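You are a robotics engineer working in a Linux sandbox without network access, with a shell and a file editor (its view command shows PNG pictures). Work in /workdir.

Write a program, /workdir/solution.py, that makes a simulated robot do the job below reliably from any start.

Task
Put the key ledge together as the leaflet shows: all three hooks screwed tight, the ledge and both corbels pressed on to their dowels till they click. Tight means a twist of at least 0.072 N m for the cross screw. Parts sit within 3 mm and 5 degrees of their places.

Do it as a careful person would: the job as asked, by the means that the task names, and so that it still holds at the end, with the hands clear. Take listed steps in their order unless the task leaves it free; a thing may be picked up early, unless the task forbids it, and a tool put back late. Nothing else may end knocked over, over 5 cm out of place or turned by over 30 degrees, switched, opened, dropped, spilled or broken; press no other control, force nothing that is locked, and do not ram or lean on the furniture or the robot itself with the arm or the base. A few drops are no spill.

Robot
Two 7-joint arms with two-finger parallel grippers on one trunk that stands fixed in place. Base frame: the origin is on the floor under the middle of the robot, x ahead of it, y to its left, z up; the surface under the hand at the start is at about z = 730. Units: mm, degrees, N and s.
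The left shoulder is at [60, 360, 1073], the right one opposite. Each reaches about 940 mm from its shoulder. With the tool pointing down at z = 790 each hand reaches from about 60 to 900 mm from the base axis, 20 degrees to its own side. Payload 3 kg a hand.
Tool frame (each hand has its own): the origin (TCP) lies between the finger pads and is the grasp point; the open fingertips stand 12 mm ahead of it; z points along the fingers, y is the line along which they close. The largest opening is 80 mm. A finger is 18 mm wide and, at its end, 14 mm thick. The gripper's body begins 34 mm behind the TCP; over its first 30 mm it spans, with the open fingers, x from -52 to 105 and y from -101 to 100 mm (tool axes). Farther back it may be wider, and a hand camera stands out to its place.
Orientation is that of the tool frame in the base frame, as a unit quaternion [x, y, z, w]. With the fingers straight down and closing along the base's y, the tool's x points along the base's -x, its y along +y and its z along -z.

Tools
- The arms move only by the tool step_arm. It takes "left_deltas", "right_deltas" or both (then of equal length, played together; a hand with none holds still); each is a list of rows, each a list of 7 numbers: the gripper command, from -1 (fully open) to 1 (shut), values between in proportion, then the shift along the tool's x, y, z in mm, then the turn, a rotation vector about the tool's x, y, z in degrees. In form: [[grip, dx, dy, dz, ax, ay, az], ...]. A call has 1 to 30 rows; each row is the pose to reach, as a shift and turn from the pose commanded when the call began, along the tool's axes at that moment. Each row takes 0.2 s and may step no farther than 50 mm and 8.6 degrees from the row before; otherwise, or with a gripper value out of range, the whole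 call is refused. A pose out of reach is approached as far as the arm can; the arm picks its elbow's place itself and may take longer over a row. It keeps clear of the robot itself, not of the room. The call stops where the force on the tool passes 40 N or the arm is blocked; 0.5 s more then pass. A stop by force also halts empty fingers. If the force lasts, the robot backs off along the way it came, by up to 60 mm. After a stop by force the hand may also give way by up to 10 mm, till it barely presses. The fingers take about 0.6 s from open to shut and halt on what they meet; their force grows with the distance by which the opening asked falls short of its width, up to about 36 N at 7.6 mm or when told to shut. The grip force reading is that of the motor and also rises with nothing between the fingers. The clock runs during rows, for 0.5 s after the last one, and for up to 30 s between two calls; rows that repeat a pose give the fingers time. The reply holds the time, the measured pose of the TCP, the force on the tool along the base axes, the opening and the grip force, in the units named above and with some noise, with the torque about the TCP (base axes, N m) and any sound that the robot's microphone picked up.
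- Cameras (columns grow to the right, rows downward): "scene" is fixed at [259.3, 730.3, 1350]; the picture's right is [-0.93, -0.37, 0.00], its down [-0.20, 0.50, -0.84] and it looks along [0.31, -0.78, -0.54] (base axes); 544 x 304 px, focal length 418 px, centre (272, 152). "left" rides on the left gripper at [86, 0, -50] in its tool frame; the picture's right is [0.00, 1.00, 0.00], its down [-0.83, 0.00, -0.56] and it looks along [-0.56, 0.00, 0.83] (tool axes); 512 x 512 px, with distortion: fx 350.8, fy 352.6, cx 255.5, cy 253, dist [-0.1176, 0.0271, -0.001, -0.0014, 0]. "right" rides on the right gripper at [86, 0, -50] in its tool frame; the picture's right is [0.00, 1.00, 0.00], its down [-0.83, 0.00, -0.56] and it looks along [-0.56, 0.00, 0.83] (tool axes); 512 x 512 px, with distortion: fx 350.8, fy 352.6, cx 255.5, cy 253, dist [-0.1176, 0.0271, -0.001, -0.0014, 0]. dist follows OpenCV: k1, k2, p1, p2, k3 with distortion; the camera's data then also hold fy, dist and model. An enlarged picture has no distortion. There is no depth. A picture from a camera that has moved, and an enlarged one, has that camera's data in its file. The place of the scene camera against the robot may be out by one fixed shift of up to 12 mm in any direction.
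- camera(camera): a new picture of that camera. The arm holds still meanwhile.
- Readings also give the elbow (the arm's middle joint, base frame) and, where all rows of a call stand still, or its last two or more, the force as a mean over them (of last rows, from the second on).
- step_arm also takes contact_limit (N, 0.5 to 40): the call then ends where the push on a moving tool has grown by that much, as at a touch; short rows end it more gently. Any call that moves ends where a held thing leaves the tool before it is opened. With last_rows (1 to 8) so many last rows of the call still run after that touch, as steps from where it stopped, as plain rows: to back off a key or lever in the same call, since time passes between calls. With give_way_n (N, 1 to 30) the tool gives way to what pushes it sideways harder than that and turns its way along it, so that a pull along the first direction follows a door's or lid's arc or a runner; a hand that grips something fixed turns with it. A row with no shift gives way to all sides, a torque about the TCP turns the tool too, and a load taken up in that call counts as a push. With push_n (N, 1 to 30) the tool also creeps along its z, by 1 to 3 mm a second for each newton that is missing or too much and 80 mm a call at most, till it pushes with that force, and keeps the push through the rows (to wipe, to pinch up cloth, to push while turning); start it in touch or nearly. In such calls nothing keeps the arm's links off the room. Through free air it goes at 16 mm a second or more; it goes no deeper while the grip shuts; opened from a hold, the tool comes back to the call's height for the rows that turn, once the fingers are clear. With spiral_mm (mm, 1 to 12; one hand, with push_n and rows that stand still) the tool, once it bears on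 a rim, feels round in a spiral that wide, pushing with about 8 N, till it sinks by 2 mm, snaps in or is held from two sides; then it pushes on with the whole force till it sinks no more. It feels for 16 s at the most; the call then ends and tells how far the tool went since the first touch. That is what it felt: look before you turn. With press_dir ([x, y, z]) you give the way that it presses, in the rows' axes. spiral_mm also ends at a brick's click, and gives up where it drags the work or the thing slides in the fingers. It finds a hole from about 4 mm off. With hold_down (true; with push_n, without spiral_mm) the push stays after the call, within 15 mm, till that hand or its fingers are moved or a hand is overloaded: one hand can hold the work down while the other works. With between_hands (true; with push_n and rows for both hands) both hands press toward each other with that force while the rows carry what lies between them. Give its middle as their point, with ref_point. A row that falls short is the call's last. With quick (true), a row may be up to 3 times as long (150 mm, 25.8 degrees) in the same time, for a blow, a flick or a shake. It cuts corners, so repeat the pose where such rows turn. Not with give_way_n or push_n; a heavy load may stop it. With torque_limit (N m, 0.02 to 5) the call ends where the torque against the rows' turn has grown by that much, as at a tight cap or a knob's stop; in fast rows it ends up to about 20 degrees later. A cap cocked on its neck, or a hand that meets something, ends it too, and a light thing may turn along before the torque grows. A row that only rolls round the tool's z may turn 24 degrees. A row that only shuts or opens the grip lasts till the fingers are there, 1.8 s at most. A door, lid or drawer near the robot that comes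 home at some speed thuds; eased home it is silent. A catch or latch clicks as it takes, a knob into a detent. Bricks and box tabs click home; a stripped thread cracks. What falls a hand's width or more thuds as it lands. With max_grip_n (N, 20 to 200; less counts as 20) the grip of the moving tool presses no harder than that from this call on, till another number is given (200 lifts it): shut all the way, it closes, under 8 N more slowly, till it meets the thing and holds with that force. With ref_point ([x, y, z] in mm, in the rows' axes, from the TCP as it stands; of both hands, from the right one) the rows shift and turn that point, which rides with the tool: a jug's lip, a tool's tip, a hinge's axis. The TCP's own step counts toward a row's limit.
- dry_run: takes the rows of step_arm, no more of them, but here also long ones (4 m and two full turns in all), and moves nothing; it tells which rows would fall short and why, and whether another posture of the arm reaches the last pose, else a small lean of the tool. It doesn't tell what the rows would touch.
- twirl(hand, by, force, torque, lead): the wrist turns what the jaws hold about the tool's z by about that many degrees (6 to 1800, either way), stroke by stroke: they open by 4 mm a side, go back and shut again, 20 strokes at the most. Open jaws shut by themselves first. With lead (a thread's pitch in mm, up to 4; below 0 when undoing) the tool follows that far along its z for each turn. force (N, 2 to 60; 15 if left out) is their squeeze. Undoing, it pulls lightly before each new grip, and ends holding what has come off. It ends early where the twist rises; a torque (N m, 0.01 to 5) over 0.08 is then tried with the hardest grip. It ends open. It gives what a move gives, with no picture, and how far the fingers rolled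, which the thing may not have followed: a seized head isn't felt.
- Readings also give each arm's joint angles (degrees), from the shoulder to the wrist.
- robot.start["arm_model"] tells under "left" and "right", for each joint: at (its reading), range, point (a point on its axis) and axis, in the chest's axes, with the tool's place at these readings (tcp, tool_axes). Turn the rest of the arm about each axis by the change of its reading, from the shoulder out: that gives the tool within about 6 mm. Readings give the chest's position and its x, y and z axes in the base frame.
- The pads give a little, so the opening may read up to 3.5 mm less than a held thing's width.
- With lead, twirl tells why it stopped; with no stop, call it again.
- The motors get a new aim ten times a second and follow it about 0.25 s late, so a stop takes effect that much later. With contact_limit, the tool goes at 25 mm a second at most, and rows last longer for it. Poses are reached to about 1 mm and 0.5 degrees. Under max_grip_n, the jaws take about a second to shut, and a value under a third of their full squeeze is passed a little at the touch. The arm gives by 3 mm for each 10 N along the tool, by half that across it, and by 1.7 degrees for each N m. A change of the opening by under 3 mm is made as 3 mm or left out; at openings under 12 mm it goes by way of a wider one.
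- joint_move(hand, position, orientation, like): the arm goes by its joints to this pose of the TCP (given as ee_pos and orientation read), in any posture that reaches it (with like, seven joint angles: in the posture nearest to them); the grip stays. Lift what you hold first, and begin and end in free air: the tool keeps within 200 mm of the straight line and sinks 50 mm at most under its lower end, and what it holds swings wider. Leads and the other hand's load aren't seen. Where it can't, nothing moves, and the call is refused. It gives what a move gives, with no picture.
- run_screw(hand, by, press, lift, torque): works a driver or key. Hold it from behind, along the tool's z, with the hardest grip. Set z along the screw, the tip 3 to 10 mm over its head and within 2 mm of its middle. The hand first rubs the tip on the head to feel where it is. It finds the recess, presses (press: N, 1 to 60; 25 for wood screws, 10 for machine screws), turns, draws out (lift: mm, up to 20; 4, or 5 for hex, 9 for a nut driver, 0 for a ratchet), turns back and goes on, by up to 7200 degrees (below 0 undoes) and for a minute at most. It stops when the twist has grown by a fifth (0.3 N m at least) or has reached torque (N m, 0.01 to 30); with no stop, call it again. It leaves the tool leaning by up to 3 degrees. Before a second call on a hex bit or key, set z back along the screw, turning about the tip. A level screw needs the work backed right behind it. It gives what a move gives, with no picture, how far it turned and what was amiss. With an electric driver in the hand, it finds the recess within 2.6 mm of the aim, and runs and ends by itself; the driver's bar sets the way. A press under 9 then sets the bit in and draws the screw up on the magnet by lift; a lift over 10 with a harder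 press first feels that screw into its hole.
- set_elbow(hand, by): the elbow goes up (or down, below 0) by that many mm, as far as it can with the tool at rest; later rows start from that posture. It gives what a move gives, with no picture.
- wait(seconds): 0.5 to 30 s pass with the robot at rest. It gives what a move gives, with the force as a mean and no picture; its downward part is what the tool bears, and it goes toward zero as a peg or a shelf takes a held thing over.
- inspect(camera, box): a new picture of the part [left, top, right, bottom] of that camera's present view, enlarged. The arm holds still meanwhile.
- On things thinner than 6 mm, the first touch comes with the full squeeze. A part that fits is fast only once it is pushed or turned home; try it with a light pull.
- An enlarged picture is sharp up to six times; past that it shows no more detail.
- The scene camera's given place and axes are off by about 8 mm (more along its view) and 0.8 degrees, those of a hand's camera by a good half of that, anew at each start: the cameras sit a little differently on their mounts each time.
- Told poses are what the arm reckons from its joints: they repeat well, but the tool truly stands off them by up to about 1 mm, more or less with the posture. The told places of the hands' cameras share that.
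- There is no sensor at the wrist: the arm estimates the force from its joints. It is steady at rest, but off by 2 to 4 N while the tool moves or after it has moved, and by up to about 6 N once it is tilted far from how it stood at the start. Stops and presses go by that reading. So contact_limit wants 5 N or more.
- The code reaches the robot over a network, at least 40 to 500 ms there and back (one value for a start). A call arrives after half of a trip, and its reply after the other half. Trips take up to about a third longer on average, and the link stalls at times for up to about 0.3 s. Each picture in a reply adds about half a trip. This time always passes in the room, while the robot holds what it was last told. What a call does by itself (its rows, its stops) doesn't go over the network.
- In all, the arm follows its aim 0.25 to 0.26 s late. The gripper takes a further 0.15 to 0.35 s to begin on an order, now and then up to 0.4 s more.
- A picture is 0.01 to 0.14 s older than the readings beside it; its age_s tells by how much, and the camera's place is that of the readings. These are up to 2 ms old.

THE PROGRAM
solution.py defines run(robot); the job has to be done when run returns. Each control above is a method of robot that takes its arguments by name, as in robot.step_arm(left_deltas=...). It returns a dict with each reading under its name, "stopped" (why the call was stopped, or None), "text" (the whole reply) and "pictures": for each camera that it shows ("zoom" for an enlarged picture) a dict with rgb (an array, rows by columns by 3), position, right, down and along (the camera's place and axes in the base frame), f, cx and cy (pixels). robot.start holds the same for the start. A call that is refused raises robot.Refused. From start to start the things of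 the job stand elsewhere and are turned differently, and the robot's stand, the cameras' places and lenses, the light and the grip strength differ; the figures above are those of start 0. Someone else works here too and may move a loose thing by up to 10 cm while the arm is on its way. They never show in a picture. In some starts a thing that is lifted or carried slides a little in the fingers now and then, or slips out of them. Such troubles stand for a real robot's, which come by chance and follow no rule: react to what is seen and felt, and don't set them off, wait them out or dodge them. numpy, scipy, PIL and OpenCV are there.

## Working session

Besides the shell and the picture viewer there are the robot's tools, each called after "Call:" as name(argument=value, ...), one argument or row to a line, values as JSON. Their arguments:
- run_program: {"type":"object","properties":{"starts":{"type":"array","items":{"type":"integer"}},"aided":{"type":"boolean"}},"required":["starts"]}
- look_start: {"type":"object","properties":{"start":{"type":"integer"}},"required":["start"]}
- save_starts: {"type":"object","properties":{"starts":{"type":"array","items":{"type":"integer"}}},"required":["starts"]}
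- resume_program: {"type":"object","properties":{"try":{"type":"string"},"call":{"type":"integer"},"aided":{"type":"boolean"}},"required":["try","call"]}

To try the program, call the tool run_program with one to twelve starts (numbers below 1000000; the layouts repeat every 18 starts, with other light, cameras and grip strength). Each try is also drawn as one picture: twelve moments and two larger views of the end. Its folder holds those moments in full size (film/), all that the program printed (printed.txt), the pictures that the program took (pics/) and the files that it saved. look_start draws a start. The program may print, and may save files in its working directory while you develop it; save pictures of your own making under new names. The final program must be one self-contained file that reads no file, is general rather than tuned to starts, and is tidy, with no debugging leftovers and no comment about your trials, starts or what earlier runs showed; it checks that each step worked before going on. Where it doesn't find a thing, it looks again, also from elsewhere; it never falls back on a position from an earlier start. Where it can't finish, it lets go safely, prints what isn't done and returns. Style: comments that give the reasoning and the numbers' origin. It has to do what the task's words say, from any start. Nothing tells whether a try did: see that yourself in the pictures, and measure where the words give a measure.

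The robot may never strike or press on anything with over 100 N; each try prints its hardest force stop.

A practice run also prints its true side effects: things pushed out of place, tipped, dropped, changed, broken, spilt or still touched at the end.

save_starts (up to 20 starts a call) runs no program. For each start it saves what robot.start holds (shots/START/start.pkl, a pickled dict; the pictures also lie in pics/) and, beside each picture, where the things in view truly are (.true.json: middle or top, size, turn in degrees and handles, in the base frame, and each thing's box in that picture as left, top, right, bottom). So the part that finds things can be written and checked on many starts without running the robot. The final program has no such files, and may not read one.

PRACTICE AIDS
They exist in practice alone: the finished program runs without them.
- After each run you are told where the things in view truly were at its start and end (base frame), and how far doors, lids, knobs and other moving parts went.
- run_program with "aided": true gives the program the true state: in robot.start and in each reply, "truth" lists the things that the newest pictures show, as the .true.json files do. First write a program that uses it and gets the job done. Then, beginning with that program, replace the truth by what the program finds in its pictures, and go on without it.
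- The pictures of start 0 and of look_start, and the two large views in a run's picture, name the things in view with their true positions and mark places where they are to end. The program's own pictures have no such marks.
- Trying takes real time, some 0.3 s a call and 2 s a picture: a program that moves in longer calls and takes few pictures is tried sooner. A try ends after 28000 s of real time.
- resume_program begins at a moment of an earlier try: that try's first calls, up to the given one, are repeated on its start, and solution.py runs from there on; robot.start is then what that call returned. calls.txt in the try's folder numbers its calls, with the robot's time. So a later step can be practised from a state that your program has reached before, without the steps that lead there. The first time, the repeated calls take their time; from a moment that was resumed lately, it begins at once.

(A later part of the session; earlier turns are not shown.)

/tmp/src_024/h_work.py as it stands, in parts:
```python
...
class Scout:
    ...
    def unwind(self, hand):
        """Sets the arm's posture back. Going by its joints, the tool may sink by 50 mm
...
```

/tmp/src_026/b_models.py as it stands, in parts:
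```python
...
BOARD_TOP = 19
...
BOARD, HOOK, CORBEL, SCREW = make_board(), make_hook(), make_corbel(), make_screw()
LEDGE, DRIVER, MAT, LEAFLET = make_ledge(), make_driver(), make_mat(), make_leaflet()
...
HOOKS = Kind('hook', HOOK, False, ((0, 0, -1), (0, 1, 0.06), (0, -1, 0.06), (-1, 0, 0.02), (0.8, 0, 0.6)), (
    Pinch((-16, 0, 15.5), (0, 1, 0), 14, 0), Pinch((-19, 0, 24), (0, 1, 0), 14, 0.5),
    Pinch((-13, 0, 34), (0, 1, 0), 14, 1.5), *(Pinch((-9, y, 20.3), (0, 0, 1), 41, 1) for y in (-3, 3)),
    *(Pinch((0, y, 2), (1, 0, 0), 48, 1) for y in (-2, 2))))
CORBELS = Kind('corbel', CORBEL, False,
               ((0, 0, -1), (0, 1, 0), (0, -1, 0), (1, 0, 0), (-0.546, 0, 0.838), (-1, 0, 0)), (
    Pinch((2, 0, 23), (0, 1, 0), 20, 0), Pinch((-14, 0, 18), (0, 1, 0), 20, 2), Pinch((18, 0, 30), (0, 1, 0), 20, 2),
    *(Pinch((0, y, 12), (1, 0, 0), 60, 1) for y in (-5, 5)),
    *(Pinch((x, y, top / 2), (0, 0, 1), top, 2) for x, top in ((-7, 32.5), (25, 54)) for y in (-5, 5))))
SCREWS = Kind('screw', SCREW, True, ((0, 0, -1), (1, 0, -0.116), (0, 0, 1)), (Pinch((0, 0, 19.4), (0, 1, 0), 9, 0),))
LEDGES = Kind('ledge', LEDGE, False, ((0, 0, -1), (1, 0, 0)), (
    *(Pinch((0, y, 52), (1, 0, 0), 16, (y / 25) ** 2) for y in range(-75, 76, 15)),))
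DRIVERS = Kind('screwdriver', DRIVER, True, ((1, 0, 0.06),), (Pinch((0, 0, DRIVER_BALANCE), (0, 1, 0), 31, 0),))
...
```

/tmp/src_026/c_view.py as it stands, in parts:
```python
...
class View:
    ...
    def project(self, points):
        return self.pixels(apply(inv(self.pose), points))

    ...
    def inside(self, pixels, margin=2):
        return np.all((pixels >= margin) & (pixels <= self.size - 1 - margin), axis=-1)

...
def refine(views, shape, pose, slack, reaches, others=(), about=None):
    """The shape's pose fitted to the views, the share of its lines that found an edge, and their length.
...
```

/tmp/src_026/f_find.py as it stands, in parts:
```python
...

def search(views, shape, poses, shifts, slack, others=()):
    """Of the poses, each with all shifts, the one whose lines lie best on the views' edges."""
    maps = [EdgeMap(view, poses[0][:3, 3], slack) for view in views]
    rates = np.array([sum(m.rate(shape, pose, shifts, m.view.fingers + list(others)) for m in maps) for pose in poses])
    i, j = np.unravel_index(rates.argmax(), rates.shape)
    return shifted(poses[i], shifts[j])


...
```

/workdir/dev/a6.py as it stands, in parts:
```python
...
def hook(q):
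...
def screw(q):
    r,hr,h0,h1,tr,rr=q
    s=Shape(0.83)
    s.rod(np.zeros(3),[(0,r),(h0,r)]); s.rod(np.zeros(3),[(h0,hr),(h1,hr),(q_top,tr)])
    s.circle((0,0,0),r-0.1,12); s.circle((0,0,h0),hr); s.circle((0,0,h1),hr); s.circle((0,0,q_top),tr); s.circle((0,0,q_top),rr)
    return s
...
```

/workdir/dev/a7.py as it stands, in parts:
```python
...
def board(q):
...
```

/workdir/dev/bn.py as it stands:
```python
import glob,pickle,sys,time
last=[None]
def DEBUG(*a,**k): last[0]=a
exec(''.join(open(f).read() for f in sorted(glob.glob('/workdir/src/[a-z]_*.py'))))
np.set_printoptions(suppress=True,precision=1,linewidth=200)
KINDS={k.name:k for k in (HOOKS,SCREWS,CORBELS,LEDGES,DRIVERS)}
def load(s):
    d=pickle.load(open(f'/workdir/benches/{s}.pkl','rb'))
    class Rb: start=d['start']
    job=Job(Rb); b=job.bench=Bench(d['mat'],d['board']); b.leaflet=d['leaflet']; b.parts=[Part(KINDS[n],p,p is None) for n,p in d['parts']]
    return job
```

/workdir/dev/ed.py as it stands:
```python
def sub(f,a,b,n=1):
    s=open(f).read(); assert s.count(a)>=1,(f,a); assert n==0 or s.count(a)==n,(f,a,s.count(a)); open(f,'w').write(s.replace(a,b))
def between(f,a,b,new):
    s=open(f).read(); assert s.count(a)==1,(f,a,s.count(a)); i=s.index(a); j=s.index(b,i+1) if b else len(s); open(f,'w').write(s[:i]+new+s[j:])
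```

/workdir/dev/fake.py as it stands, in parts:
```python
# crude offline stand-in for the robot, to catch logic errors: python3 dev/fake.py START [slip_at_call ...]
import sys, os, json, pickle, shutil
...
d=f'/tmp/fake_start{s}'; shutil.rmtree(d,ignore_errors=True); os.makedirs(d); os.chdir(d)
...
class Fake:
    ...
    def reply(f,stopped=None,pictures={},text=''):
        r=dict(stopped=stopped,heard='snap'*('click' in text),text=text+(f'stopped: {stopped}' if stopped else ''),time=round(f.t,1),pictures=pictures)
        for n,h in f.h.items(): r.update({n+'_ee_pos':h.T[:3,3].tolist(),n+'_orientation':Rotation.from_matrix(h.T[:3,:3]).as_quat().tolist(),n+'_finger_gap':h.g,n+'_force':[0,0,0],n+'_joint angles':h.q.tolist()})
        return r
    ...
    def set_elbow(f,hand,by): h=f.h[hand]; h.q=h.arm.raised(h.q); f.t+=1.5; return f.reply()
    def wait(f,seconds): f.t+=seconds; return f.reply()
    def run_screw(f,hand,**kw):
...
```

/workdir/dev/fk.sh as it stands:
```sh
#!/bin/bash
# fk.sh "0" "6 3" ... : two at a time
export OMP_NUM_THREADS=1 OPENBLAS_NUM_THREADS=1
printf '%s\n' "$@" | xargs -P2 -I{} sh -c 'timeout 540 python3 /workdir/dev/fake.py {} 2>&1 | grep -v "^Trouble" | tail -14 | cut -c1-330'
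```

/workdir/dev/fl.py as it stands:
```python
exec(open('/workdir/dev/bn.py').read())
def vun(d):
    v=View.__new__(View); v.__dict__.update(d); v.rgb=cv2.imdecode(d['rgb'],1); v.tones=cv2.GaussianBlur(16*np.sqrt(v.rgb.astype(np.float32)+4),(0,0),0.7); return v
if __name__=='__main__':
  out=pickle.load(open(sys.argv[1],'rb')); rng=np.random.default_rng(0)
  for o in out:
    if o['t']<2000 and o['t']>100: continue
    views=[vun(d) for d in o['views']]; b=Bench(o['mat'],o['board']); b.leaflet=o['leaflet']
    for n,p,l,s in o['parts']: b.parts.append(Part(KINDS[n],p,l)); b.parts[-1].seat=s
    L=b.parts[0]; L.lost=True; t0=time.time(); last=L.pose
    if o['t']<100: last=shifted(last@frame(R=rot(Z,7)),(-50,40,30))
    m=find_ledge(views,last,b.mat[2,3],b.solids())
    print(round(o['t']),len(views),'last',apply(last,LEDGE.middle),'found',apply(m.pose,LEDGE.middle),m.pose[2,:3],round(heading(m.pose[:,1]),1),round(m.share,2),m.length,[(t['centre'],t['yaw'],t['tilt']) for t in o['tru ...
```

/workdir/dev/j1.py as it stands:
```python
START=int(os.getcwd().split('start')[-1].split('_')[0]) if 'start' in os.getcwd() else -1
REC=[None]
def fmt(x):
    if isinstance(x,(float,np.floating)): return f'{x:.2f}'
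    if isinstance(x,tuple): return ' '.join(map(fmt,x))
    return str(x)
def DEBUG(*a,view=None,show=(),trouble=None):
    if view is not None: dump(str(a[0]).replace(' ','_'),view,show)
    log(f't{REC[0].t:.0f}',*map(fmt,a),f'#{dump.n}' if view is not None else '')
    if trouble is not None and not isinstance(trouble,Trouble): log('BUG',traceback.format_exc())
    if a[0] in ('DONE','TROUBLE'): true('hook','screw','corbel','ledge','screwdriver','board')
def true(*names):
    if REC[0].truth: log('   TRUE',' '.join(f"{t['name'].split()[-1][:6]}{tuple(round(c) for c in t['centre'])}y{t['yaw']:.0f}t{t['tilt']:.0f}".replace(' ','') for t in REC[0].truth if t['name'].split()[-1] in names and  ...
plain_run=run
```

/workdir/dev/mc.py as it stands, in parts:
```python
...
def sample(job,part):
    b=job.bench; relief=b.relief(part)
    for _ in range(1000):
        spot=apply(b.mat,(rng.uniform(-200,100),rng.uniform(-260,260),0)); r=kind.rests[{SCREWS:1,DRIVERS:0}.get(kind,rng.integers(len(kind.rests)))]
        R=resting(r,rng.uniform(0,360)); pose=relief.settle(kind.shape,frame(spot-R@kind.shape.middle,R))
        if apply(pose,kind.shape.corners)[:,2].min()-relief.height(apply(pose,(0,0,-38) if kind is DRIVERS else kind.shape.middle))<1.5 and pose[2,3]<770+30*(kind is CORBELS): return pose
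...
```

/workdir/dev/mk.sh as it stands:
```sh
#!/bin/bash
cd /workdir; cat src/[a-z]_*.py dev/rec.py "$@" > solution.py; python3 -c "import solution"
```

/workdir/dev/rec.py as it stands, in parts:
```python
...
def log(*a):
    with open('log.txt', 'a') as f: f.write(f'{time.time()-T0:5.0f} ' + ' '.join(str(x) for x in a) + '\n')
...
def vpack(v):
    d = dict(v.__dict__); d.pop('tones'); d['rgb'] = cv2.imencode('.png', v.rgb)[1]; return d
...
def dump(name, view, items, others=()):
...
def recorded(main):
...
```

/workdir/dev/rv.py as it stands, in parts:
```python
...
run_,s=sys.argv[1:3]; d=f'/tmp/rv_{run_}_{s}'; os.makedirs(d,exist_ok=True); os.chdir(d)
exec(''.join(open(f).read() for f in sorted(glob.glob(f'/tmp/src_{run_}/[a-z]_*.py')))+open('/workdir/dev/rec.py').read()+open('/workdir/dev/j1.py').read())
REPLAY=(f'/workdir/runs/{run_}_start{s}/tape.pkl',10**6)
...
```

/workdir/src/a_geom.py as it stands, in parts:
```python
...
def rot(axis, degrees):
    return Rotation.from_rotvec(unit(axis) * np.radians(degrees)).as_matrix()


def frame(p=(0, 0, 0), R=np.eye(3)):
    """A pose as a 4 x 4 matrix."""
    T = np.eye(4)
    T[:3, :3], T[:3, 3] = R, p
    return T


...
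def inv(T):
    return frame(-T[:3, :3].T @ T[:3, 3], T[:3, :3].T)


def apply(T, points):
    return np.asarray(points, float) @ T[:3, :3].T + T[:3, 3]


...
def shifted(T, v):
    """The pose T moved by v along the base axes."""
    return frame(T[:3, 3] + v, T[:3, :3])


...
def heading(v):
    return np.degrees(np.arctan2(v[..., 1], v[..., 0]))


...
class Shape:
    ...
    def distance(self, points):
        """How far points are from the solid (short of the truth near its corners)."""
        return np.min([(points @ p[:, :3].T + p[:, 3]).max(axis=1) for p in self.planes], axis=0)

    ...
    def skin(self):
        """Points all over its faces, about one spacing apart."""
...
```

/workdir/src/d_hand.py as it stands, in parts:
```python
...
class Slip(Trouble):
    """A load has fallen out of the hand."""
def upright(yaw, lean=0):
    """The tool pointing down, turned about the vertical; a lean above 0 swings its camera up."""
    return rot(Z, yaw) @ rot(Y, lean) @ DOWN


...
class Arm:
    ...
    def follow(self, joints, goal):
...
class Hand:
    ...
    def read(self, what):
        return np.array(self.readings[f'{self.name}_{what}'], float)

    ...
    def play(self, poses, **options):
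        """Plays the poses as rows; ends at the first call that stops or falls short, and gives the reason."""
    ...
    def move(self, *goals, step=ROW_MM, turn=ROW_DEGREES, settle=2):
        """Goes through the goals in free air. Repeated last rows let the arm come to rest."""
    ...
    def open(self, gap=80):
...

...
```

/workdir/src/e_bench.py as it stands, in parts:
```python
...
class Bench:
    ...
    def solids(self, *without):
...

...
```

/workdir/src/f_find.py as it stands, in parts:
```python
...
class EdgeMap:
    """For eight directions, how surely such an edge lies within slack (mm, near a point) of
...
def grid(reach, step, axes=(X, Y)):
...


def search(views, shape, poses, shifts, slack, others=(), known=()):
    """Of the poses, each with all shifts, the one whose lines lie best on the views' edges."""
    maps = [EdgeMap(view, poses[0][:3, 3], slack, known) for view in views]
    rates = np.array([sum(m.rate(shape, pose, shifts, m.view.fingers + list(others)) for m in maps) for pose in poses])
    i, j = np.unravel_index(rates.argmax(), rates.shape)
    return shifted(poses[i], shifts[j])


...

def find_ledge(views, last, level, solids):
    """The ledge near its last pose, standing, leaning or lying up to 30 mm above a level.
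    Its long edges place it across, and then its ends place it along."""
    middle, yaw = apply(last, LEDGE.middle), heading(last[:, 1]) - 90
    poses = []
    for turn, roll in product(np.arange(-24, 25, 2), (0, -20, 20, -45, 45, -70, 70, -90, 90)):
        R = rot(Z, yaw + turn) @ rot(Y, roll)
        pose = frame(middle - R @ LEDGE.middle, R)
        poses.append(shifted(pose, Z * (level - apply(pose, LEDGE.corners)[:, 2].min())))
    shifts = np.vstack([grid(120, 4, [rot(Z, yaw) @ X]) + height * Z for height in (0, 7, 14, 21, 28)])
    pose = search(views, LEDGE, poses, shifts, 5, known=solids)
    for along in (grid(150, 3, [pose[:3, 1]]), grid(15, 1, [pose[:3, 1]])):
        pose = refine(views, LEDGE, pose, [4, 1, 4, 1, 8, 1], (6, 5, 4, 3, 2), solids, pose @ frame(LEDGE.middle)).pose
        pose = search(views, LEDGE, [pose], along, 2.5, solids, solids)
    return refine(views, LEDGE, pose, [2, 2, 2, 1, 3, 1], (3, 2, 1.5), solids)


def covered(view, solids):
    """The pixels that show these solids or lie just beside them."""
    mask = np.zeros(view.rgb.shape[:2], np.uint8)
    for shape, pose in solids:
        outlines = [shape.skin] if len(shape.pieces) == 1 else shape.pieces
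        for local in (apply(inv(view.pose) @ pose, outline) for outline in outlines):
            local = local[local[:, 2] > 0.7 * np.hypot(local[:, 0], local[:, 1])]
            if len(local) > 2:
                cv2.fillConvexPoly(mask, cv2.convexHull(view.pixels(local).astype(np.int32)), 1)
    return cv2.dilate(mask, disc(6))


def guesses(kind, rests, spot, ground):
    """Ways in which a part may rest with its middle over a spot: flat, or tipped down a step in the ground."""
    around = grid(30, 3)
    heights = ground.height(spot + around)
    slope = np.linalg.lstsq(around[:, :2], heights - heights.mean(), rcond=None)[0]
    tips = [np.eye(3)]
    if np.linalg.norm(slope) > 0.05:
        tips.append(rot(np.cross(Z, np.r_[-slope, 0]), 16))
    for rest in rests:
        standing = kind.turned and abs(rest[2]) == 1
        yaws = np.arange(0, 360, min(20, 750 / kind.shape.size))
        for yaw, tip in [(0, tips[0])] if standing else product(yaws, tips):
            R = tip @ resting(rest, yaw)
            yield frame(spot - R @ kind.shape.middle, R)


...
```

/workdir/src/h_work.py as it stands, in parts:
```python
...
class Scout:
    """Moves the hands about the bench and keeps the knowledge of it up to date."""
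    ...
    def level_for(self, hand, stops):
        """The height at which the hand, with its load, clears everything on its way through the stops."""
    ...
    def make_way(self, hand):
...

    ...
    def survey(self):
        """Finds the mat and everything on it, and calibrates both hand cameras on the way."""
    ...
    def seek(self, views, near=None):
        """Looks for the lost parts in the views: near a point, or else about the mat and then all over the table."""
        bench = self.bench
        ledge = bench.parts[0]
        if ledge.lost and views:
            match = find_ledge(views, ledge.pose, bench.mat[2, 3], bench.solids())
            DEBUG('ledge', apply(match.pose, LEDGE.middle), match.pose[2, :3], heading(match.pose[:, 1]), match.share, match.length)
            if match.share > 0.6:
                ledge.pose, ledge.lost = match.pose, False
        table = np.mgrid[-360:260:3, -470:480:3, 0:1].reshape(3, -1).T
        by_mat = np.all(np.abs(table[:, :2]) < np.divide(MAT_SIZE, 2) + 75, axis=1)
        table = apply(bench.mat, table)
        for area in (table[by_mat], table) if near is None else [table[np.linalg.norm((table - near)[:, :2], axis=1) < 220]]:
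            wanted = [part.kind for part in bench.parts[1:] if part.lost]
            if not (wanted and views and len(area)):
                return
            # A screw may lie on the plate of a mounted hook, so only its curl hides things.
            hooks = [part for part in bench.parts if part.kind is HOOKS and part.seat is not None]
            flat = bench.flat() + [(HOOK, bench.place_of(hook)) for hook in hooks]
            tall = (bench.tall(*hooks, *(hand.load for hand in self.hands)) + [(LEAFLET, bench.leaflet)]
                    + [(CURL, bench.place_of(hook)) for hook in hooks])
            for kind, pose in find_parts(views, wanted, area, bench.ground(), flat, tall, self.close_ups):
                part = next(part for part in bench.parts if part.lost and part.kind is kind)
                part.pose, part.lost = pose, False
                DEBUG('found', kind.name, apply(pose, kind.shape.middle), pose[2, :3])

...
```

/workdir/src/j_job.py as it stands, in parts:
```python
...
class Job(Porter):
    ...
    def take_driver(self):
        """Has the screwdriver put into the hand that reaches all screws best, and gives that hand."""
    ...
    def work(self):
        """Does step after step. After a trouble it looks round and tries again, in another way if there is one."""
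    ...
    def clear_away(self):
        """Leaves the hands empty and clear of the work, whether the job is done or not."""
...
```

View /tmp/a.png

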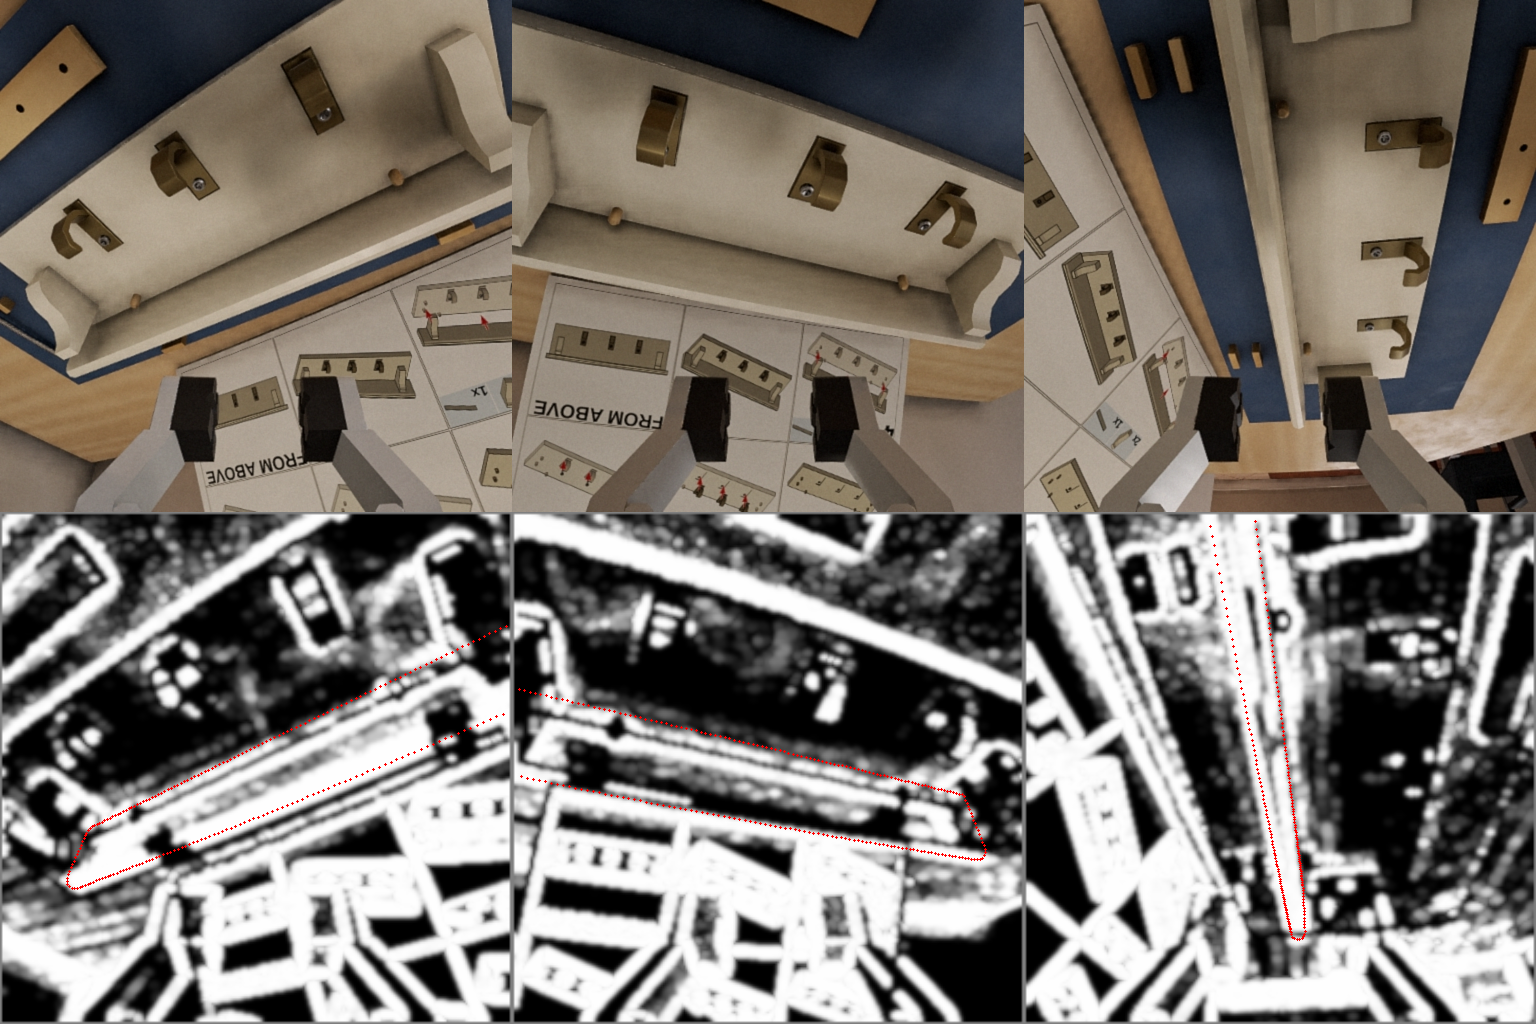

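```bash
cd /workdir; cat > /tmp/e.py <<'EOF'
exec(open('dev/ed.py').read())
f='src/f_find.py'
sub(f,"def search(views, shape, poses, shifts, slack, others=(), known=()):","def search(views, shape, poses, shifts, slack, others=()):")
sub(f,"maps = [EdgeMap(view, poses[0][:3, 3], slack, known) for view in views]","maps = [EdgeMap(view, poses[0][:3, 3], slack) for view in views]")
between(f,"def find_ledge(views","def covered(view","")
sub(f,"def guesses(kind,",'''def ledge_votes(view, board, solids):
    """Per pixel: for the ledge where it has the back board's tint, against it where it hasn't; neither on the solids."""
    red, _, blue = cv2.blur(view.rgb, (3, 3)).astype(np.float32).transpose(2, 0, 1)
    tint = np.log((blue + 3) / (red + 3))
    on_board = view.project(apply(board, grid(190, 10) * (0.25, 1, 0) + BOARD_TOP * Z))
    on_board = on_board[view.inside(on_board)]
    if len(on_board) < 50:
        return 0 * tint
    pale = np.abs(tint - np.median(view.sample(tint, on_board[None]))) < 0.2
    return np.where(pale, np.float32(1), np.float32(-3)) * (1 - covered(view, view.fingers + solids))


def find_ledge(views, last, board, solids):
    """The ledge near its last pose, standing, leaning or lying. Its long edges are easily mistaken
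    for the many that run beside them, so it is first placed by what it hides of the mat and the table."""
    votes = [ledge_votes(view, board, solids[1:]) for view in views]
    points = LEDGE.skin[::len(LEDGE.skin) // 120]

    def best(pose, shifts):
        spots = apply(pose, points) + shifts[:, None]
        rates = sum(cv2.remap(vote, view.project(spots).astype(np.float32), None, cv2.INTER_NEAREST).sum(axis=1)
                    for view, vote in zip(views, votes))
        return rates.max(), shifted(pose, shifts[rates.argmax()])

    middle, yaw = apply(last, LEDGE.middle), heading(last[:, 1]) - 90
    across = np.vstack([grid(120, 4, [rot(Z, yaw) @ X]) + height * Z for height in (0, 7, 14, 21, 28)])
    matches = []
    for roll in (0, -20, 20, -45, 45, -70, 70, 90, -90):
        poses = [frame(middle, rot(Z, yaw + turn) @ rot(Y, roll)) @ frame(-LEDGE.middle) for turn in range(-24, 25, 2)]
        _, pose = max((best(shifted(pose, Z * (board[2, 3] - apply(pose, LEDGE.corners)[:, 2].min())), across)
                       for pose in poses), key=lambda pair: pair[0])
        for reaches in ((8, 6, 4, 3), (4, 3, 2, 1.5)):
            _, pose = best(pose, grid(120, 2, [pose[:3, 1]]))
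            match = refine(views, LEDGE, pose, [4, 3, 3, 1, 6, 1], reaches, solids, pose @ frame(LEDGE.middle))
            pose = match.pose
        matches.append((best(pose, np.zeros((1, 3)))[0], match))
        DEBUG('  roll', roll, matches[-1][0], apply(pose, LEDGE.middle), pose[2, :3], match.share, match.length)
    return max(matches, key=lambda pair: pair[0] * pair[1].share)[1]


def guesses(kind,''')
sub('src/h_work.py',"find_ledge(views, ledge.pose, bench.mat[2, 3], bench.solids())","find_ledge(views, ledge.pose, bench.board, bench.solids())")
sub('dev/fl.py',"find_ledge(views,last,b.mat[2,3],b.solids())","find_ledge(views,last,b.board,b.solids())")
sub('dev/fl.py',"if __name__=='__main__':","if '-v' in sys.argv: DEBUG=lambda *a,**k: print(*[round(float(x),2) if isinstance(x,(float,np.floating)) else x for x in a])\nif __name__=='__main__':")
EOF
python3 /tmp/e.py; python3 dev/fl.py benches/rv_026_25.pkl -v | head -42;  python3 dev/fl.py benches/rv_026_25.pkl | tail -4
```

```text
  roll 0 510.0 [ 765.  -132.8  772.4] [-0. -0.  1.] 0.94 7980.0
  roll -20 560.0 [ 762.4 -134.8  772.5] [0.3 0.  1. ] 0.51 6384.0
  roll 20 248.0 [ 783.2 -132.4  771.4] [-0.4  0.   0.9] 0.3 7692.0
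  roll -45 467.0 [ 756.9 -122.   768. ] [0.7 0.  0.7] 0.21 8032.0
  roll 45 224.0 [ 788.1 -145.5  770.4] [-0.7  0.   0.7] 0.31 9828.0
  roll -70 413.0 [779.2 -59.8 757.7] [1.  0.  0.3] 0.27 8964.0
  roll 70 262.0 [ 794.9 -131.5  759.2] [-0.9  0.   0.4] 0.29 9756.0
  roll 90 312.0 [795.8 -80.9 746.5] [-1. -0.  0.] 0.27 8280.0
  roll -90 358.0 [788.3 -86.8 754.8] [ 1.   0.  -0.1] 0.28 8768.0
80 14 last [715.  -92.9 802.4] found [ 765.  -132.8  772.4] [-0. -0.  1.] 90.0 0.94 7980.0 [([765.0, -133.0, 772.0], -90.0, 0)] 7.9
  roll 0 189.0 [ 711.6 -134.4  772.8] [-0.  0.  1.] 1.0 1296.0
  roll -20 232.0 [ 712.3 -148.3  777.1] [0.3 0.  1. ] 0.71 2032.0
  roll 20 161.0 [ 707.1 -134.3  773.3] [-0.2  0.   1. ] 0.95 1300.0
  roll -45 189.0 [ 697.1 -137.1  791.4] [ 0.7 -0.   0.7] 0.22 2364.0
  roll 45 125.0 [ 694.  -144.3  773.1] [-0.8  0.   0.7] 0.51 1580.0
  roll -70 110.0 [ 705.3 -176.1  784. ] [1.  0.  0.3] 0.52 2332.0
  roll 70 117.0 [ 688.8 -146.1  781.6] [-0.9  0.   0.3] 0.29 2968.0
  roll 90 117.0 [ 688.9 -158.7  778.8] [-1.   0.   0.2] 0.35 2952.0
  roll -90 104.0 [ 688.8 -160.3  775.8] [ 1.   0.  -0.1] 0.45 2272.0
2056 3 last [ 709.5 -134.4  832.1] found [ 711.6 -134.4  772.8] [-0.  0.  1.] 89.9 1.0 1296.0 [([712.0, -133.0, 772.0], -90.0, 0)] 2.4
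  roll 0 26.0 [ 673.9 -146.2  787.1] [0.1 0.  1. ] 0.67 832.0
  roll -20 20.0 [ 666.7 -149.   793.9] [0.4 0.  0.9] 0.24 1940.0
  roll 20 33.0 [ 671.5 -151.4  790.9] [-0.7  0.   0.7] 0.28 2336.0
  roll -45 60.0 [677.1 -88.8 797.4] [0.7 0.  0.7] 0.26 2160.0
  roll 45 38.0 [ 668.4 -144.   793.9] [-0.8  0.   0.7] 0.29 2368.0
  roll -70 59.0 [ 728.8 -292.3  771.8] [ 0.9 -0.   0.3] 0.18 1580.0
  roll 70 51.0 [ 690.2 -216.3  768.9] [-0.9  0.   0.4] 0.19 1884.0
  roll 90 54.0 [ 695.6 -219.2  762.5] [-1.  0. -0.] 0.2 2268.0
  roll -90 48.0 [ 692.8 -247.1  777.2] [ 1.  -0.   0.1] 0.23 1880.0
2090 3 last [ 545.9 -146.5  750.1] found [ 673.9 -146.2  787.1] [0.1 0.  1. ] 91.1 0.67 832.0 [([712.0, -133.0, 772.0], -90.0, 0)] 2.2
  roll 0 191.0 [ 712.4 -134.   772.8] [-0. -0.  1.] 0.99 1672.0
  roll -20 178.0 [ 706.7 -186.1  776.3] [0.3 0.  0.9] 0.53 1488.0
  roll 20 143.0 [ 705.6 -145.2  773.8] [-0.3  0.   1. ] 0.87 1272.0
  roll -45 184.0 [ 692.7 -183.8  792.1] [0.7 0.  0.7] 0.34 2128.0
  roll 45 129.0 [ 701.5 -153.3  762.5] [-0.5  0.   0.9] 0.62 1184.0
  roll -70 113.0 [ 696.  -183.1  784.6] [ 0.9 -0.   0.4] 0.37 2184.0
  roll 70 118.0 [ 688.4 -149.7  789.8] [-0.9  0.   0.4] 0.39 2820.0
  roll 90 105.0 [ 689.7 -156.8  767.8] [-1.   0.  -0.1] 0.21 2720.0
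  roll -90 117.0 [ 687.9 -147.   778.9] [ 1.  0. -0.] 0.41 2172.0
2166 3 last [713.1 -88.1 771.9] found [ 712.4 -134.   772.8] [-0. -0.  1.] 89.3 0.99 1672.0 [([713.0, -133.0, 772.0], -91.0, 0)] 2.2
  roll 0 191.0 [ 712.5 -133.   772.4] [-0. -0.  1.] 0.98 1656.0
  roll -20 182.0 [ 704.  -156.   782.7] [0.4 0.  0.9] 0.51 1856.0Traceback (most recent call last):
  File "/workdir/dev/fl.py", line 13, in <module>
    m=find_ledge(views,last,b.board,b.solids())
  File "<string>", line 1140, in find_ledge
  File "<string>", line 3, in DEBUG
ValueError: setting an array element with a sequence. The requested array would exceed the maximum number of dimension of 1.
```

```bash
cd /workdir; cat > /tmp/e.py <<'EOF'
exec(open('dev/ed.py').read())
f='src/f_find.py'
between(f,"def find_ledge(views","def guesses(kind",'''def find_ledge(views, board, solids):
    """The ledge somewhere between its chocks and its seat, standing, leaning or lying. Its long edges are easily
    mistaken for the many that run beside them, so it is first placed by what it hides of the mat and the table."""
    votes = [ledge_votes(view, board, solids[1:]) for view in views]
    points = LEDGE.skin[::len(LEDGE.skin) // 120]

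    def best(pose, shifts):
        spots = apply(pose, points) + shifts[:, None]
        rates = sum(cv2.remap(vote, view.project(spots).astype(np.float32), None, cv2.INTER_NEAREST).sum(axis=1)
                    for view, vote in zip(views, votes))
        return rates.max(), shifted(pose, shifts[rates.argmax()])

    across = np.vstack([grid(120, 4, [board[:3, 0]]) + height * Z for height in (0, 7, 14, 21, 28)])
    matches = []
    for roll in (0, -20, 20, -45, 45, -70, 70, -90, 90):
        poses = [board @ frame(70 * X, rot(Z, turn) @ rot(Y, roll)) @ frame(-LEDGE.middle) for turn in range(-24, 25, 2)]
        _, pose = max((best(shifted(pose, Z * (board[2, 3] - apply(pose, LEDGE.corners)[:, 2].min())), across)
                       for pose in poses), key=lambda pair: pair[0])
        for reaches in ((8, 6, 4, 3), (4, 3, 2, 1.5)):
            _, pose = best(pose, grid(120, 2, [pose[:3, 1]]))
            match = refine(views, LEDGE, pose, [4, 3, 3, 1, 6, 1], reaches, solids, pose @ frame(LEDGE.middle))
            pose = match.pose
        matches.append((best(pose, np.zeros((1, 3)))[0] * match.share ** 2, match))
        DEBUG('  roll', roll, matches[-1][0], apply(pose, LEDGE.middle), pose[2, :3], match.share, match.length)
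    return max(matches, key=lambda pair: pair[0])[1]


''')
sub('src/h_work.py',"find_ledge(views, ledge.pose, bench.board, bench.solids())","find_ledge(views, bench.board, bench.solids())")
sub('src/h_work.py',"if match.share > 0.6:\n                ledge.pose","if match.share > 0.68:\n                ledge.pose")
sub('dev/fl.py',"find_ledge(views,last,b.board,b.solids())","find_ledge(views,b.board,b.solids())")
sub('dev/fake.py',"    def wait(f,seconds)","""    def joint_move(f,hand,position,orientation,like):
        h=f.h[hand]; h.T=frame(position,Rotation.from_quat(orientation).as_matrix()); h.q=h.arm.follow(np.array(like),h.T); f.t+=4; log('   FAKE joint_move',h.q)
        if h.thing: h.thing[1]=h.T@h.rel
        return f.reply()
    def wait(f,seconds)""")
# keep the views of every search in dev builds
sub('dev/j1.py',"plain_run=run\n","""SEEKS=[]; plain_seek=Scout.seek
def seek(self,views,near=None):
    b=self.bench
    if any(p.lost for p in b.parts) and (SEEKS or near is not None or REC[0].t>200):
        SEEKS.append(dict(t=REC[0].t,views=[vpack(v) for v in views],near=near,mat=b.mat,board=b.board,leaflet=b.leaflet,truth=REC[0].truth,parts=[(p.kind.name,p.pose,p.lost,p.seat) for p in b.parts]))
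        pickle.dump(SEEKS,open('seeks.pkl','wb'))
    return plain_seek(self,views,near)
Scout.seek=seek
plain_run=run
""")
EOF
python3 /tmp/e.py; python3 dev/fl.py benches/rv_026_25.pkl
cat > dev/x4.py <<'EOF'
LIMIT,CPU_LIMIT=1250,600
PLAN={0:[(LEDGES,112,0),(LEDGES,66,0),(LEDGES,95,0)],1:[(LEDGES,100,0),(LEDGES,75,0)],2:[(LEDGES,85,0),(LEDGES,52,0)],
      3:[(LEDGES,60,0),(LEDGES,105,0)],5:[(LEDGES,72,0),(LEDGES,90,0)],9:[(LEDGES,90,0),(LEDGES,57,0)],
      6:[(SCREWS,-72,60),(SCREWS,-85,-70),(SCREWS,-30,45),(DRIVERS,-40,0)],8:[(HOOKS,-75,40),(SCREWS,-70,-60),(SCREWS,-95,-100),(SCREWS,-165,30)],
      10:[(SCREWS,-68,100),(SCREWS,-10,-50),(SCREWS,-100,-50),(DRIVERS,-90,-100)],11:[(HOOKS,-30,50),(HOOKS,-100,-60),(SCREWS,-66,0),(SCREWS,-150,-90)],
      14:[(SCREWS,-75,0),(SCREWS,-75,120),(SCREWS,-140,-40),(DRIVERS,0,-150)],15:[(CORBELS,-70,100),(CORBELS,-20,-100),(HOOKS,-62,-30),(SCREWS,-80,-120)]}
def main(robot):
    REC[0]=robot; job=Job(robot); drops=list(PLAN[START]); kinds={d[0] for d in drops}; skew=[[90,45,60,30,75,0][START%6]]
    job.survey()
    for h in job.hands:
        if START%2==(h is job.left):
            job.make_way(h); job.travel(h,frame((600,h.side*100,950),upright(80))); DEBUG('before unwind',h.read('joint angles')); h.unwind(h.ease); DEBUG('after',h.read('joint angles'),h.pose[:3,3])
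    plain_travel=job.travel
    def travel(hand,goal):
        part=hand.load; d=next((d for d in drops if part and d[0] is part.kind and hand.leg.last and job.leg is not None),None)
        if d is None: return plain_travel(hand,goal)
        drops.remove(d); b=job.bench; now=apply(hand.aim@hand.hold,part.shape.middle); want=apply(b.mat,(d[1],d[2],0))
        at=shifted(hand.aim,(want-now)*(1,1,0)); 
        if part.kind is LEDGES:
            hgt=job.level_for(hand,[goal]); at[2,3]=hgt; hand.move(shifted(hand.aim,Z*(hgt-hand.aim[2,3])),step=30)
            hand.move(shifted(at,4*X)); hand.grip=0.2; hand.play([shifted(at,-k*X) for k in (0,0,6,12)])
        else:
            at[2,3]=job.level_for(hand,[at]); plain_travel(hand,at); hand.grip=-0.3; hand.play([shifted(at,k*X) for k in (0,0,5,10)])
        hand.grip=1.0; hand.move(shifted(hand.aim,40*Z)); hand.readings[hand.name+'_finger_gap']=0; DEBUG('LAB dropped',part.kind.name,d[1:])
        force[0]=part.kind is SCREWS and len([x for x in drops if x[0] is SCREWS])==0
        raise Slip('lab')
    job.travel=travel; force=[False]; plain_reach=job.reachable
    def reachable(part,*offers):
        if force[0] and len(offers)==2 and abs(part.pose[2,2])<0.5:
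            force[0]=False; DEBUG('LAB forced rough',skew[0])
            offers=[(l for l in offers[1] if abs(np.degrees(np.arcsin(abs(l.grasp[2,1])))-skew[0])<9)]+[offers[0]]
        return plain_reach(part,*offers)
    job.reachable=reachable; plain_todo=job.to_do
    def to_do():
        keep=['corbel','ledge'] if LEDGES in kinds else ['hook(s)','screw(s) in']+['corbel']*(CORBELS in kinds)+['back']
        steps=[s for s in plain_todo() if any(w in s[0] for w in keep)]
        if not steps and any(d[0] is DRIVERS for d in drops): return [('driver',lambda turn: job.take_driver())]
        return steps
    job.to_do=to_do; job.work(); job.clear_away(); print([w for w,_ in to_do()])
run=recorded(main)
EOF
dev/mk.sh dev/j1.py dev/x2.py; dev/fk.sh "0" "13" "2 8 3" "3 5 10"
```

```text
   43 end; robot time 1067.8 cpu 43
The key ledge is put together.
0 FAKE END [('l', [50.0, 1.0, 32.0]), ('s', [-4.0, -291.0, 14.0]), ('h', [-24.0, 0.0, 16.0]), ('h', [-24.0, 95.0, 16.0]), ('h', [-24.0, -95.0, 16.0]), ('s', [-11.0, 95.0, 2.0]), ('s', [-11.0, -0.0, 2.0]), ('s', [-11.0, -95.0, 2.0]), ('c', [12.0, -173.0, 19.0]), ('c', [13.0, 172.0, 19.0])]
   54 end; robot time 1115.5 cpu 53
The key ledge is put together.
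13 FAKE END [('l', [52.0, 1.0, 19.0]), ('s', [-4.0, -291.0, 13.0]), ('h', [-24.0, 95.0, 16.0]), ('h', [-24.0, 0.0, 16.0]), ('h', [-24.0, -95.0, 16.0]), ('s', [-11.0, 95.0, 2.0]), ('s', [-11.0, 0.0, 2.0]), ('s', [-11.0, -95.0, 2.0]), ('c', [12.0, 172.0, 19.0]), ('c', [13.0, -172.0, 19.0])]
   21 t233 TROUBLE the left hand has lost its load 
   29 t442 TROUBLE the right hand has lost its load 
   48 end; robot time 1172.8 cpu 48
The key ledge is put together.
2 FAKE END [('l', [52.0, -2.0, 19.0]), ('s', [-3.0, -290.0, 13.0]), ('h', [-24.0, 0.0, 16.0]), ('h', [-24.0, 95.0, 16.0]), ('h', [-24.0, -95.0, 16.0]), ('s', [-12.0, 95.0, 2.0]), ('s', [-11.0, 0.0, 2.0]), ('s', [-12.0, -95.0, 2.0]), ('c', [13.0, -172.0, 19.0]), ('c', [12.0, 171.0, 19.0])]
   27 t310 TROUBLE the right hand has lost its load 
   34 t531 TROUBLE the left hand has lost its load 
   45 end; robot time 1200.1 cpu 44
The key ledge is put together.
3 FAKE END [('l', [52.0, 0.0, 19.0]), ('s', [-5.0, -290.0, 13.0]), ('h', [-24.0, 95.0, 16.0]), ('h', [-24.0, -95.0, 16.0]), ('h', [-24.0, 0.0, 16.0]), ('s', [-11.0, 95.0, 2.0]), ('s', [-12.0, -0.0, 2.0]), ('s', [-10.0, -95.0, 2.0]), ('c', [12.0, 171.0, 19.0]), ('c', [13.0, -172.0, 19.0])]Traceback (most recent call last):
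  File "/workdir/dev/fl.py", line 13, in <module>
    m=find_ledge(views,b.board,b.solids())
  File "<string>", line 1139, in find_ledge
  File "<string>", line 3, in DEBUG
ValueError: setting an array element with a sequence. The requested array would exceed the maximum number of dimension of 1.
```

```bash
cd /workdir; sed -i 's/; last=L.pose$//; /if o\[.t.\]<100: last=/d; s/.last.,apply(last,LEDGE.middle),//' dev/fl.py; python3 dev/fl.py benches/rv_026_25.pkl; dev/mk.sh dev/j1.py dev/x4.py; dev/fk.sh "6" "0" 2>&1 | cut -c1-250; grep -E "LAB|leg|FAKE" /tmp/fake_start6/log.txt | cut -c1-200
```

```text
80 14 found [ 765.  -133.1  772.4] [-0.  0.  1.] 90.0 0.95 7976.0 [([765.0, -133.0, 772.0], -90.0, 0)] 7.1
2056 3 found [ 706.7 -141.4  773.3] [-0.2  0.   1. ] 89.9 0.93 1288.0 [([712.0, -133.0, 772.0], -90.0, 0)] 2.0
2090 3 found [ 717.6 -108.2  772.1] [0.2 0.  1. ] 90.1 0.9 880.0 [([712.0, -133.0, 772.0], -90.0, 0)] 1.9
2166 3 found [ 712.1 -162.3  772.8] [-0. -0.  1.] 89.3 0.91 1560.0 [([713.0, -133.0, 772.0], -91.0, 0)] 2.1
2251 3 found [ 712.1 -156.4  772.4] [-0. -0.  1.] 89.0 0.88 1612.0 [([712.0, -133.0, 772.0], -91.0, 0)] 2.1
2332 3 found [ 713.2 -139.6  772.8] [-0.  0.  1.] 88.9 0.93 1616.0 [([713.0, -133.0, 772.0], -91.0, 0)] 2.1
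2407 3 found [ 711.9 -164.2  772.8] [-0. -0.  1.] 88.8 0.89 1612.0 [([713.0, -133.0, 772.0], -91.0, 0)] 2.2
2498 3 found [ 706.6 -159.3  773.3] [-0.2  0.   1. ] 88.8 0.83 1328.0 [([713.0, -133.0, 772.0], -91.0, 0)] 2.1
   21 t300 TROUBLE lab 
   23 t353 TROUBLE lab 
   26 t406 TROUBLE lab 
   34 t620 TROUBLE lab 
   38 end; robot time 695.1 cpu 37
[]
6 FAKE END [('l', [120.0, 0.0, 0.0]), ('s', [-4.0, -291.0, 13.0]), ('h', [-24.0, 0.0, 16.0]), ('h', [-24.0, 95.0, 16.0]), ('h', [-24.0, -95.0, 16.0]), ('s', [-11.0, 95.0, 7.0]), ('s', [-11.0, 0.0, 7.0]), ('s', [-11.0, -95.0, 7.0]), ('c', [-27.0, 288.
   29 t252 TROUBLE lab 
   47 t364 TROUBLE no grasp is free for the ledge 
   63 t465 TROUBLE no loose ledge is in sight 
   80 t563 TROUBLE no loose ledge is in sight 
   97 t667 TROUBLE no loose ledge is in sight 
  114 t776 TROUBLE no loose ledge is in sight 
  131 t873 TROUBLE no loose ledge is in sight 
  148 t977 TROUBLE no loose ledge is in sight 
  148 end; robot time 980.5 cpu 148
['press the ledge on']
0 FAKE END [('l', [113.0, -0.0, 14.0]), ('s', [-4.0, -290.0, 12.0]), ('h', [-167.0, 129.0, 0.0]), ('h', [-141.0, 254.0, 0.0]), ('h', [-146.0, 81.0, 0.0]), ('s', [-51.0, 287.0, 0.0]), ('s', [-91.0, -29.0, 0.0]), ('s', [-151.0, -128.0, 0.0]), ('c', [13
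   15    FAKE joint_move [ 12.9    0.76   0.   137.36   0.    41.87  12.89]
   16 t134 leg left True 6 14 10.00 10.68 [-15.13   0.    20.42] 
   17    FAKE dropped hook [-24.  95.  16.] [0. 0. 1.]
   18 t183 leg left True 6 14 0.84 11.66 [-16.    0.   20.5] 
   18    FAKE dropped hook [-24.   0.  16.] [0. 0. 1.]
   19 t227 leg right True 6 14 0.06 11.71 [-19.   0.  26.] 
   20    FAKE dropped hook [-24. -95.  16.] [0. 0. 1.]
   21 t273 leg left True 6 9 0.41 0.28 [-0.   0.  27.4] 
   21    FAKE dropped screw [-71.45  58.96   0.  ] [-0.  0.  1.]
   21 t300 LAB dropped screw -72 60 
   23 t334 leg right True 6 9 0.41 0.19 [-0.   0.  27.4] 
   23    FAKE dropped screw [-84.49 -70.97   0.  ] [-0.  0.  1.]
   23 t353 LAB dropped screw -85 -70 
   25 t384 leg right True 6 9 0.10 0.11 [-0.   0.  27.4] 
   26    FAKE dropped screw [-29.4  43.9  19. ] [-0. -0.  1.]
   26 t406 LAB dropped screw -30 45 
   27 t430 leg right True 6 9 0.08 0.11 [-6.   0.  28.4] 
   28    FAKE dropped screw [-11.18  95.33   7.  ] [ 0.01 -0.01  1.  ]
   29 t473 leg right True 6 9 0.18 0.16 [-0.   0.  27.4] 
   29    FAKE dropped screw [-11.3    0.07   7.  ] [0.   0.01 1.  ]
   30 t515 leg right True 6 9 0.15 0.17 [-0.   0.  27.4] 
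   31    FAKE dropped screw [-11.32 -95.25   7.  ] [-0.    0.01  1.  ]
   32 t559 LAB forced rough 90 
   33 t559 leg right False 6 31 1.43 1.57 [ -1.99   0.   -38.17] 
   33    FAKE dropped screwdriver [-287.77  134.38    5.21] [-1.    0.   -0.06]
   33 t591 leg left True 6 31 6.57 35.00 [  1.97   0.   -38.35] 
   34    FAKE dropped screwdriver [-37.97  -0.3   31.3 ] [-1.    0.   -0.06]
   34 t620 LAB dropped screwdriver -40 0 
   37 t657 leg right True 6 31 1.59 1.43 [ -1.99   0.   -38.17] 
   37    FAKE dropped screwdriver [  -3.5  -290.52   13.09] [-1.    0.   -0.06]
```

```bash
cd /workdir; cat > /tmp/e.py <<'EOF'
exec(open('dev/ed.py').read())
f='src/f_find.py'
between(f,"    across = np.vstack([grid(120, 4","def guesses(kind",'''    def fitted(pose, reaches):
        return refine(views, LEDGE, pose, [4, 3, 3, 1, 6, 1], reaches, solids, pose @ frame(LEDGE.middle))

    across = np.vstack([grid(120, 4, [board[:3, 0]]) + height * Z for height in (0, 7, 14, 21, 28)])
    matches = []
    for roll in (0, -20, 20, -45, 45, -70, 70, -90, 90):
        poses = [board @ frame(70 * X, rot(Z, turn) @ rot(Y, roll)) @ frame(-LEDGE.middle) for turn in range(-24, 25, 2)]
        _, pose = max((best(shifted(pose, Z * (board[2, 3] - apply(pose, LEDGE.corners)[:, 2].min())), across)
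                       for pose in poses), key=lambda pair: pair[0])
        matches.append(fitted(pose, (8, 6, 4, 3, 2)))
        DEBUG('  roll', roll, best(matches[-1].pose, np.zeros((1, 3)))[0], apply(matches[-1].pose, LEDGE.middle), matches[-1].pose[2, :3], matches[-1].share, matches[-1].length)
    rate = lambda match: max(best(match.pose, np.zeros((1, 3)))[0], 1) * match.share ** 3
    # Only its ends tell where it lies along its length.
    slid = [max((fitted(match.pose @ frame(along * Y), (3,)) for along in range(-72, 73, 4)), key=rate)
            for match in sorted(matches, key=rate)[-3:]]
    return max((fitted(match.pose, (4, 3, 2, 1.5, 1.5)) for match in slid), key=rate)


''')
EOF
python3 /tmp/e.py; python3 dev/fl.py benches/rv_026_25.pkl
```

```text
80 14 found [ 765.  -132.9  772.4] [-0.  0.  1.] 90.0 0.95 7984.0 [([765.0, -133.0, 772.0], -90.0, 0)] 10.5
2056 3 found [ 707.2 -134.3  773.3] [-0.2  0.   1. ] 89.9 0.95 1304.0 [([712.0, -133.0, 772.0], -90.0, 0)] 3.7
2090 3 found [ 718.8 -113.6  772. ] [0.2 0.  1. ] 90.0 0.9 908.0 [([712.0, -133.0, 772.0], -90.0, 0)] 3.1
2166 3 found [ 712.4 -134.   772.8] [-0. -0.  1.] 89.3 0.99 1672.0 [([713.0, -133.0, 772.0], -91.0, 0)] 3.4
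2251 3 found [ 712.5 -133.   772.4] [-0. -0.  1.] 89.0 0.98 1656.0 [([712.0, -133.0, 772.0], -91.0, 0)] 3.6
2332 3 found [ 713.4 -133.3  772.7] [-0.  0.  1.] 88.9 1.0 1644.0 [([713.0, -133.0, 772.0], -91.0, 0)] 3.6
2407 3 found [ 712.6 -133.3  772.8] [-0. -0.  1.] 88.8 1.0 1648.0 [([713.0, -133.0, 772.0], -91.0, 0)] 3.6
2498 3 found [ 707.3 -132.5  773.3] [-0.2 -0.   1. ] 88.8 0.95 1352.0 [([713.0, -133.0, 772.0], -91.0, 0)] 3.6
```

```bash
cd /workdir; cat > /tmp/e.py <<'EOF'
exec(open('dev/ed.py').read())
f='src/f_find.py'
sub(f,"""    rate = lambda match: max(best(match.pose, np.zeros((1, 3)))[0], 1) * match.share ** 3
""","")
sub(f,"""    across = np.vstack([grid(120, 4""","""    def rate(match):
        sunk = BOARD.distance(apply(inv(board) @ match.pose, points)).min() < -4.5  # more than a dowel's radius
        return max(best(match.pose, np.zeros((1, 3)))[0], 1) * match.share ** 3 * (0.3 if sunk else 1)

    across = np.vstack([grid(120, 4""")
EOF
python3 /tmp/e.py; python3 dev/fl.py benches/rv_026_25.pkl; dev/mk.sh dev/j1.py dev/x4.py; rm -rf /tmp/src_027; cp -r src /tmp/src_027
```

```text
80 14 found [ 765.  -132.9  772.4] [-0.  0.  1.] 90.0 0.95 7984.0 [([765.0, -133.0, 772.0], -90.0, 0)] 10.7
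2056 3 found [ 707.2 -134.3  773.3] [-0.2  0.   1. ] 89.9 0.95 1304.0 [([712.0, -133.0, 772.0], -90.0, 0)] 3.4
2090 3 found [ 718.8 -113.6  772. ] [0.2 0.  1. ] 90.0 0.9 908.0 [([712.0, -133.0, 772.0], -90.0, 0)] 3.0
2166 3 found [ 712.4 -134.   772.8] [-0. -0.  1.] 89.3 0.99 1672.0 [([713.0, -133.0, 772.0], -91.0, 0)] 3.3
2251 3 found [ 712.5 -133.   772.4] [-0. -0.  1.] 89.0 0.98 1656.0 [([712.0, -133.0, 772.0], -91.0, 0)] 3.4
2332 3 found [ 713.4 -133.3  772.7] [-0.  0.  1.] 88.9 1.0 1644.0 [([713.0, -133.0, 772.0], -91.0, 0)] 3.1
2407 3 found [ 712.6 -133.3  772.8] [-0. -0.  1.] 88.8 1.0 1648.0 [([713.0, -133.0, 772.0], -91.0, 0)] 3.3
2498 3 found [ 707.3 -132.5  773.3] [-0.2 -0.   1. ] 88.8 0.95 1352.0 [([713.0, -133.0, 772.0], -91.0, 0)] 3.3
```

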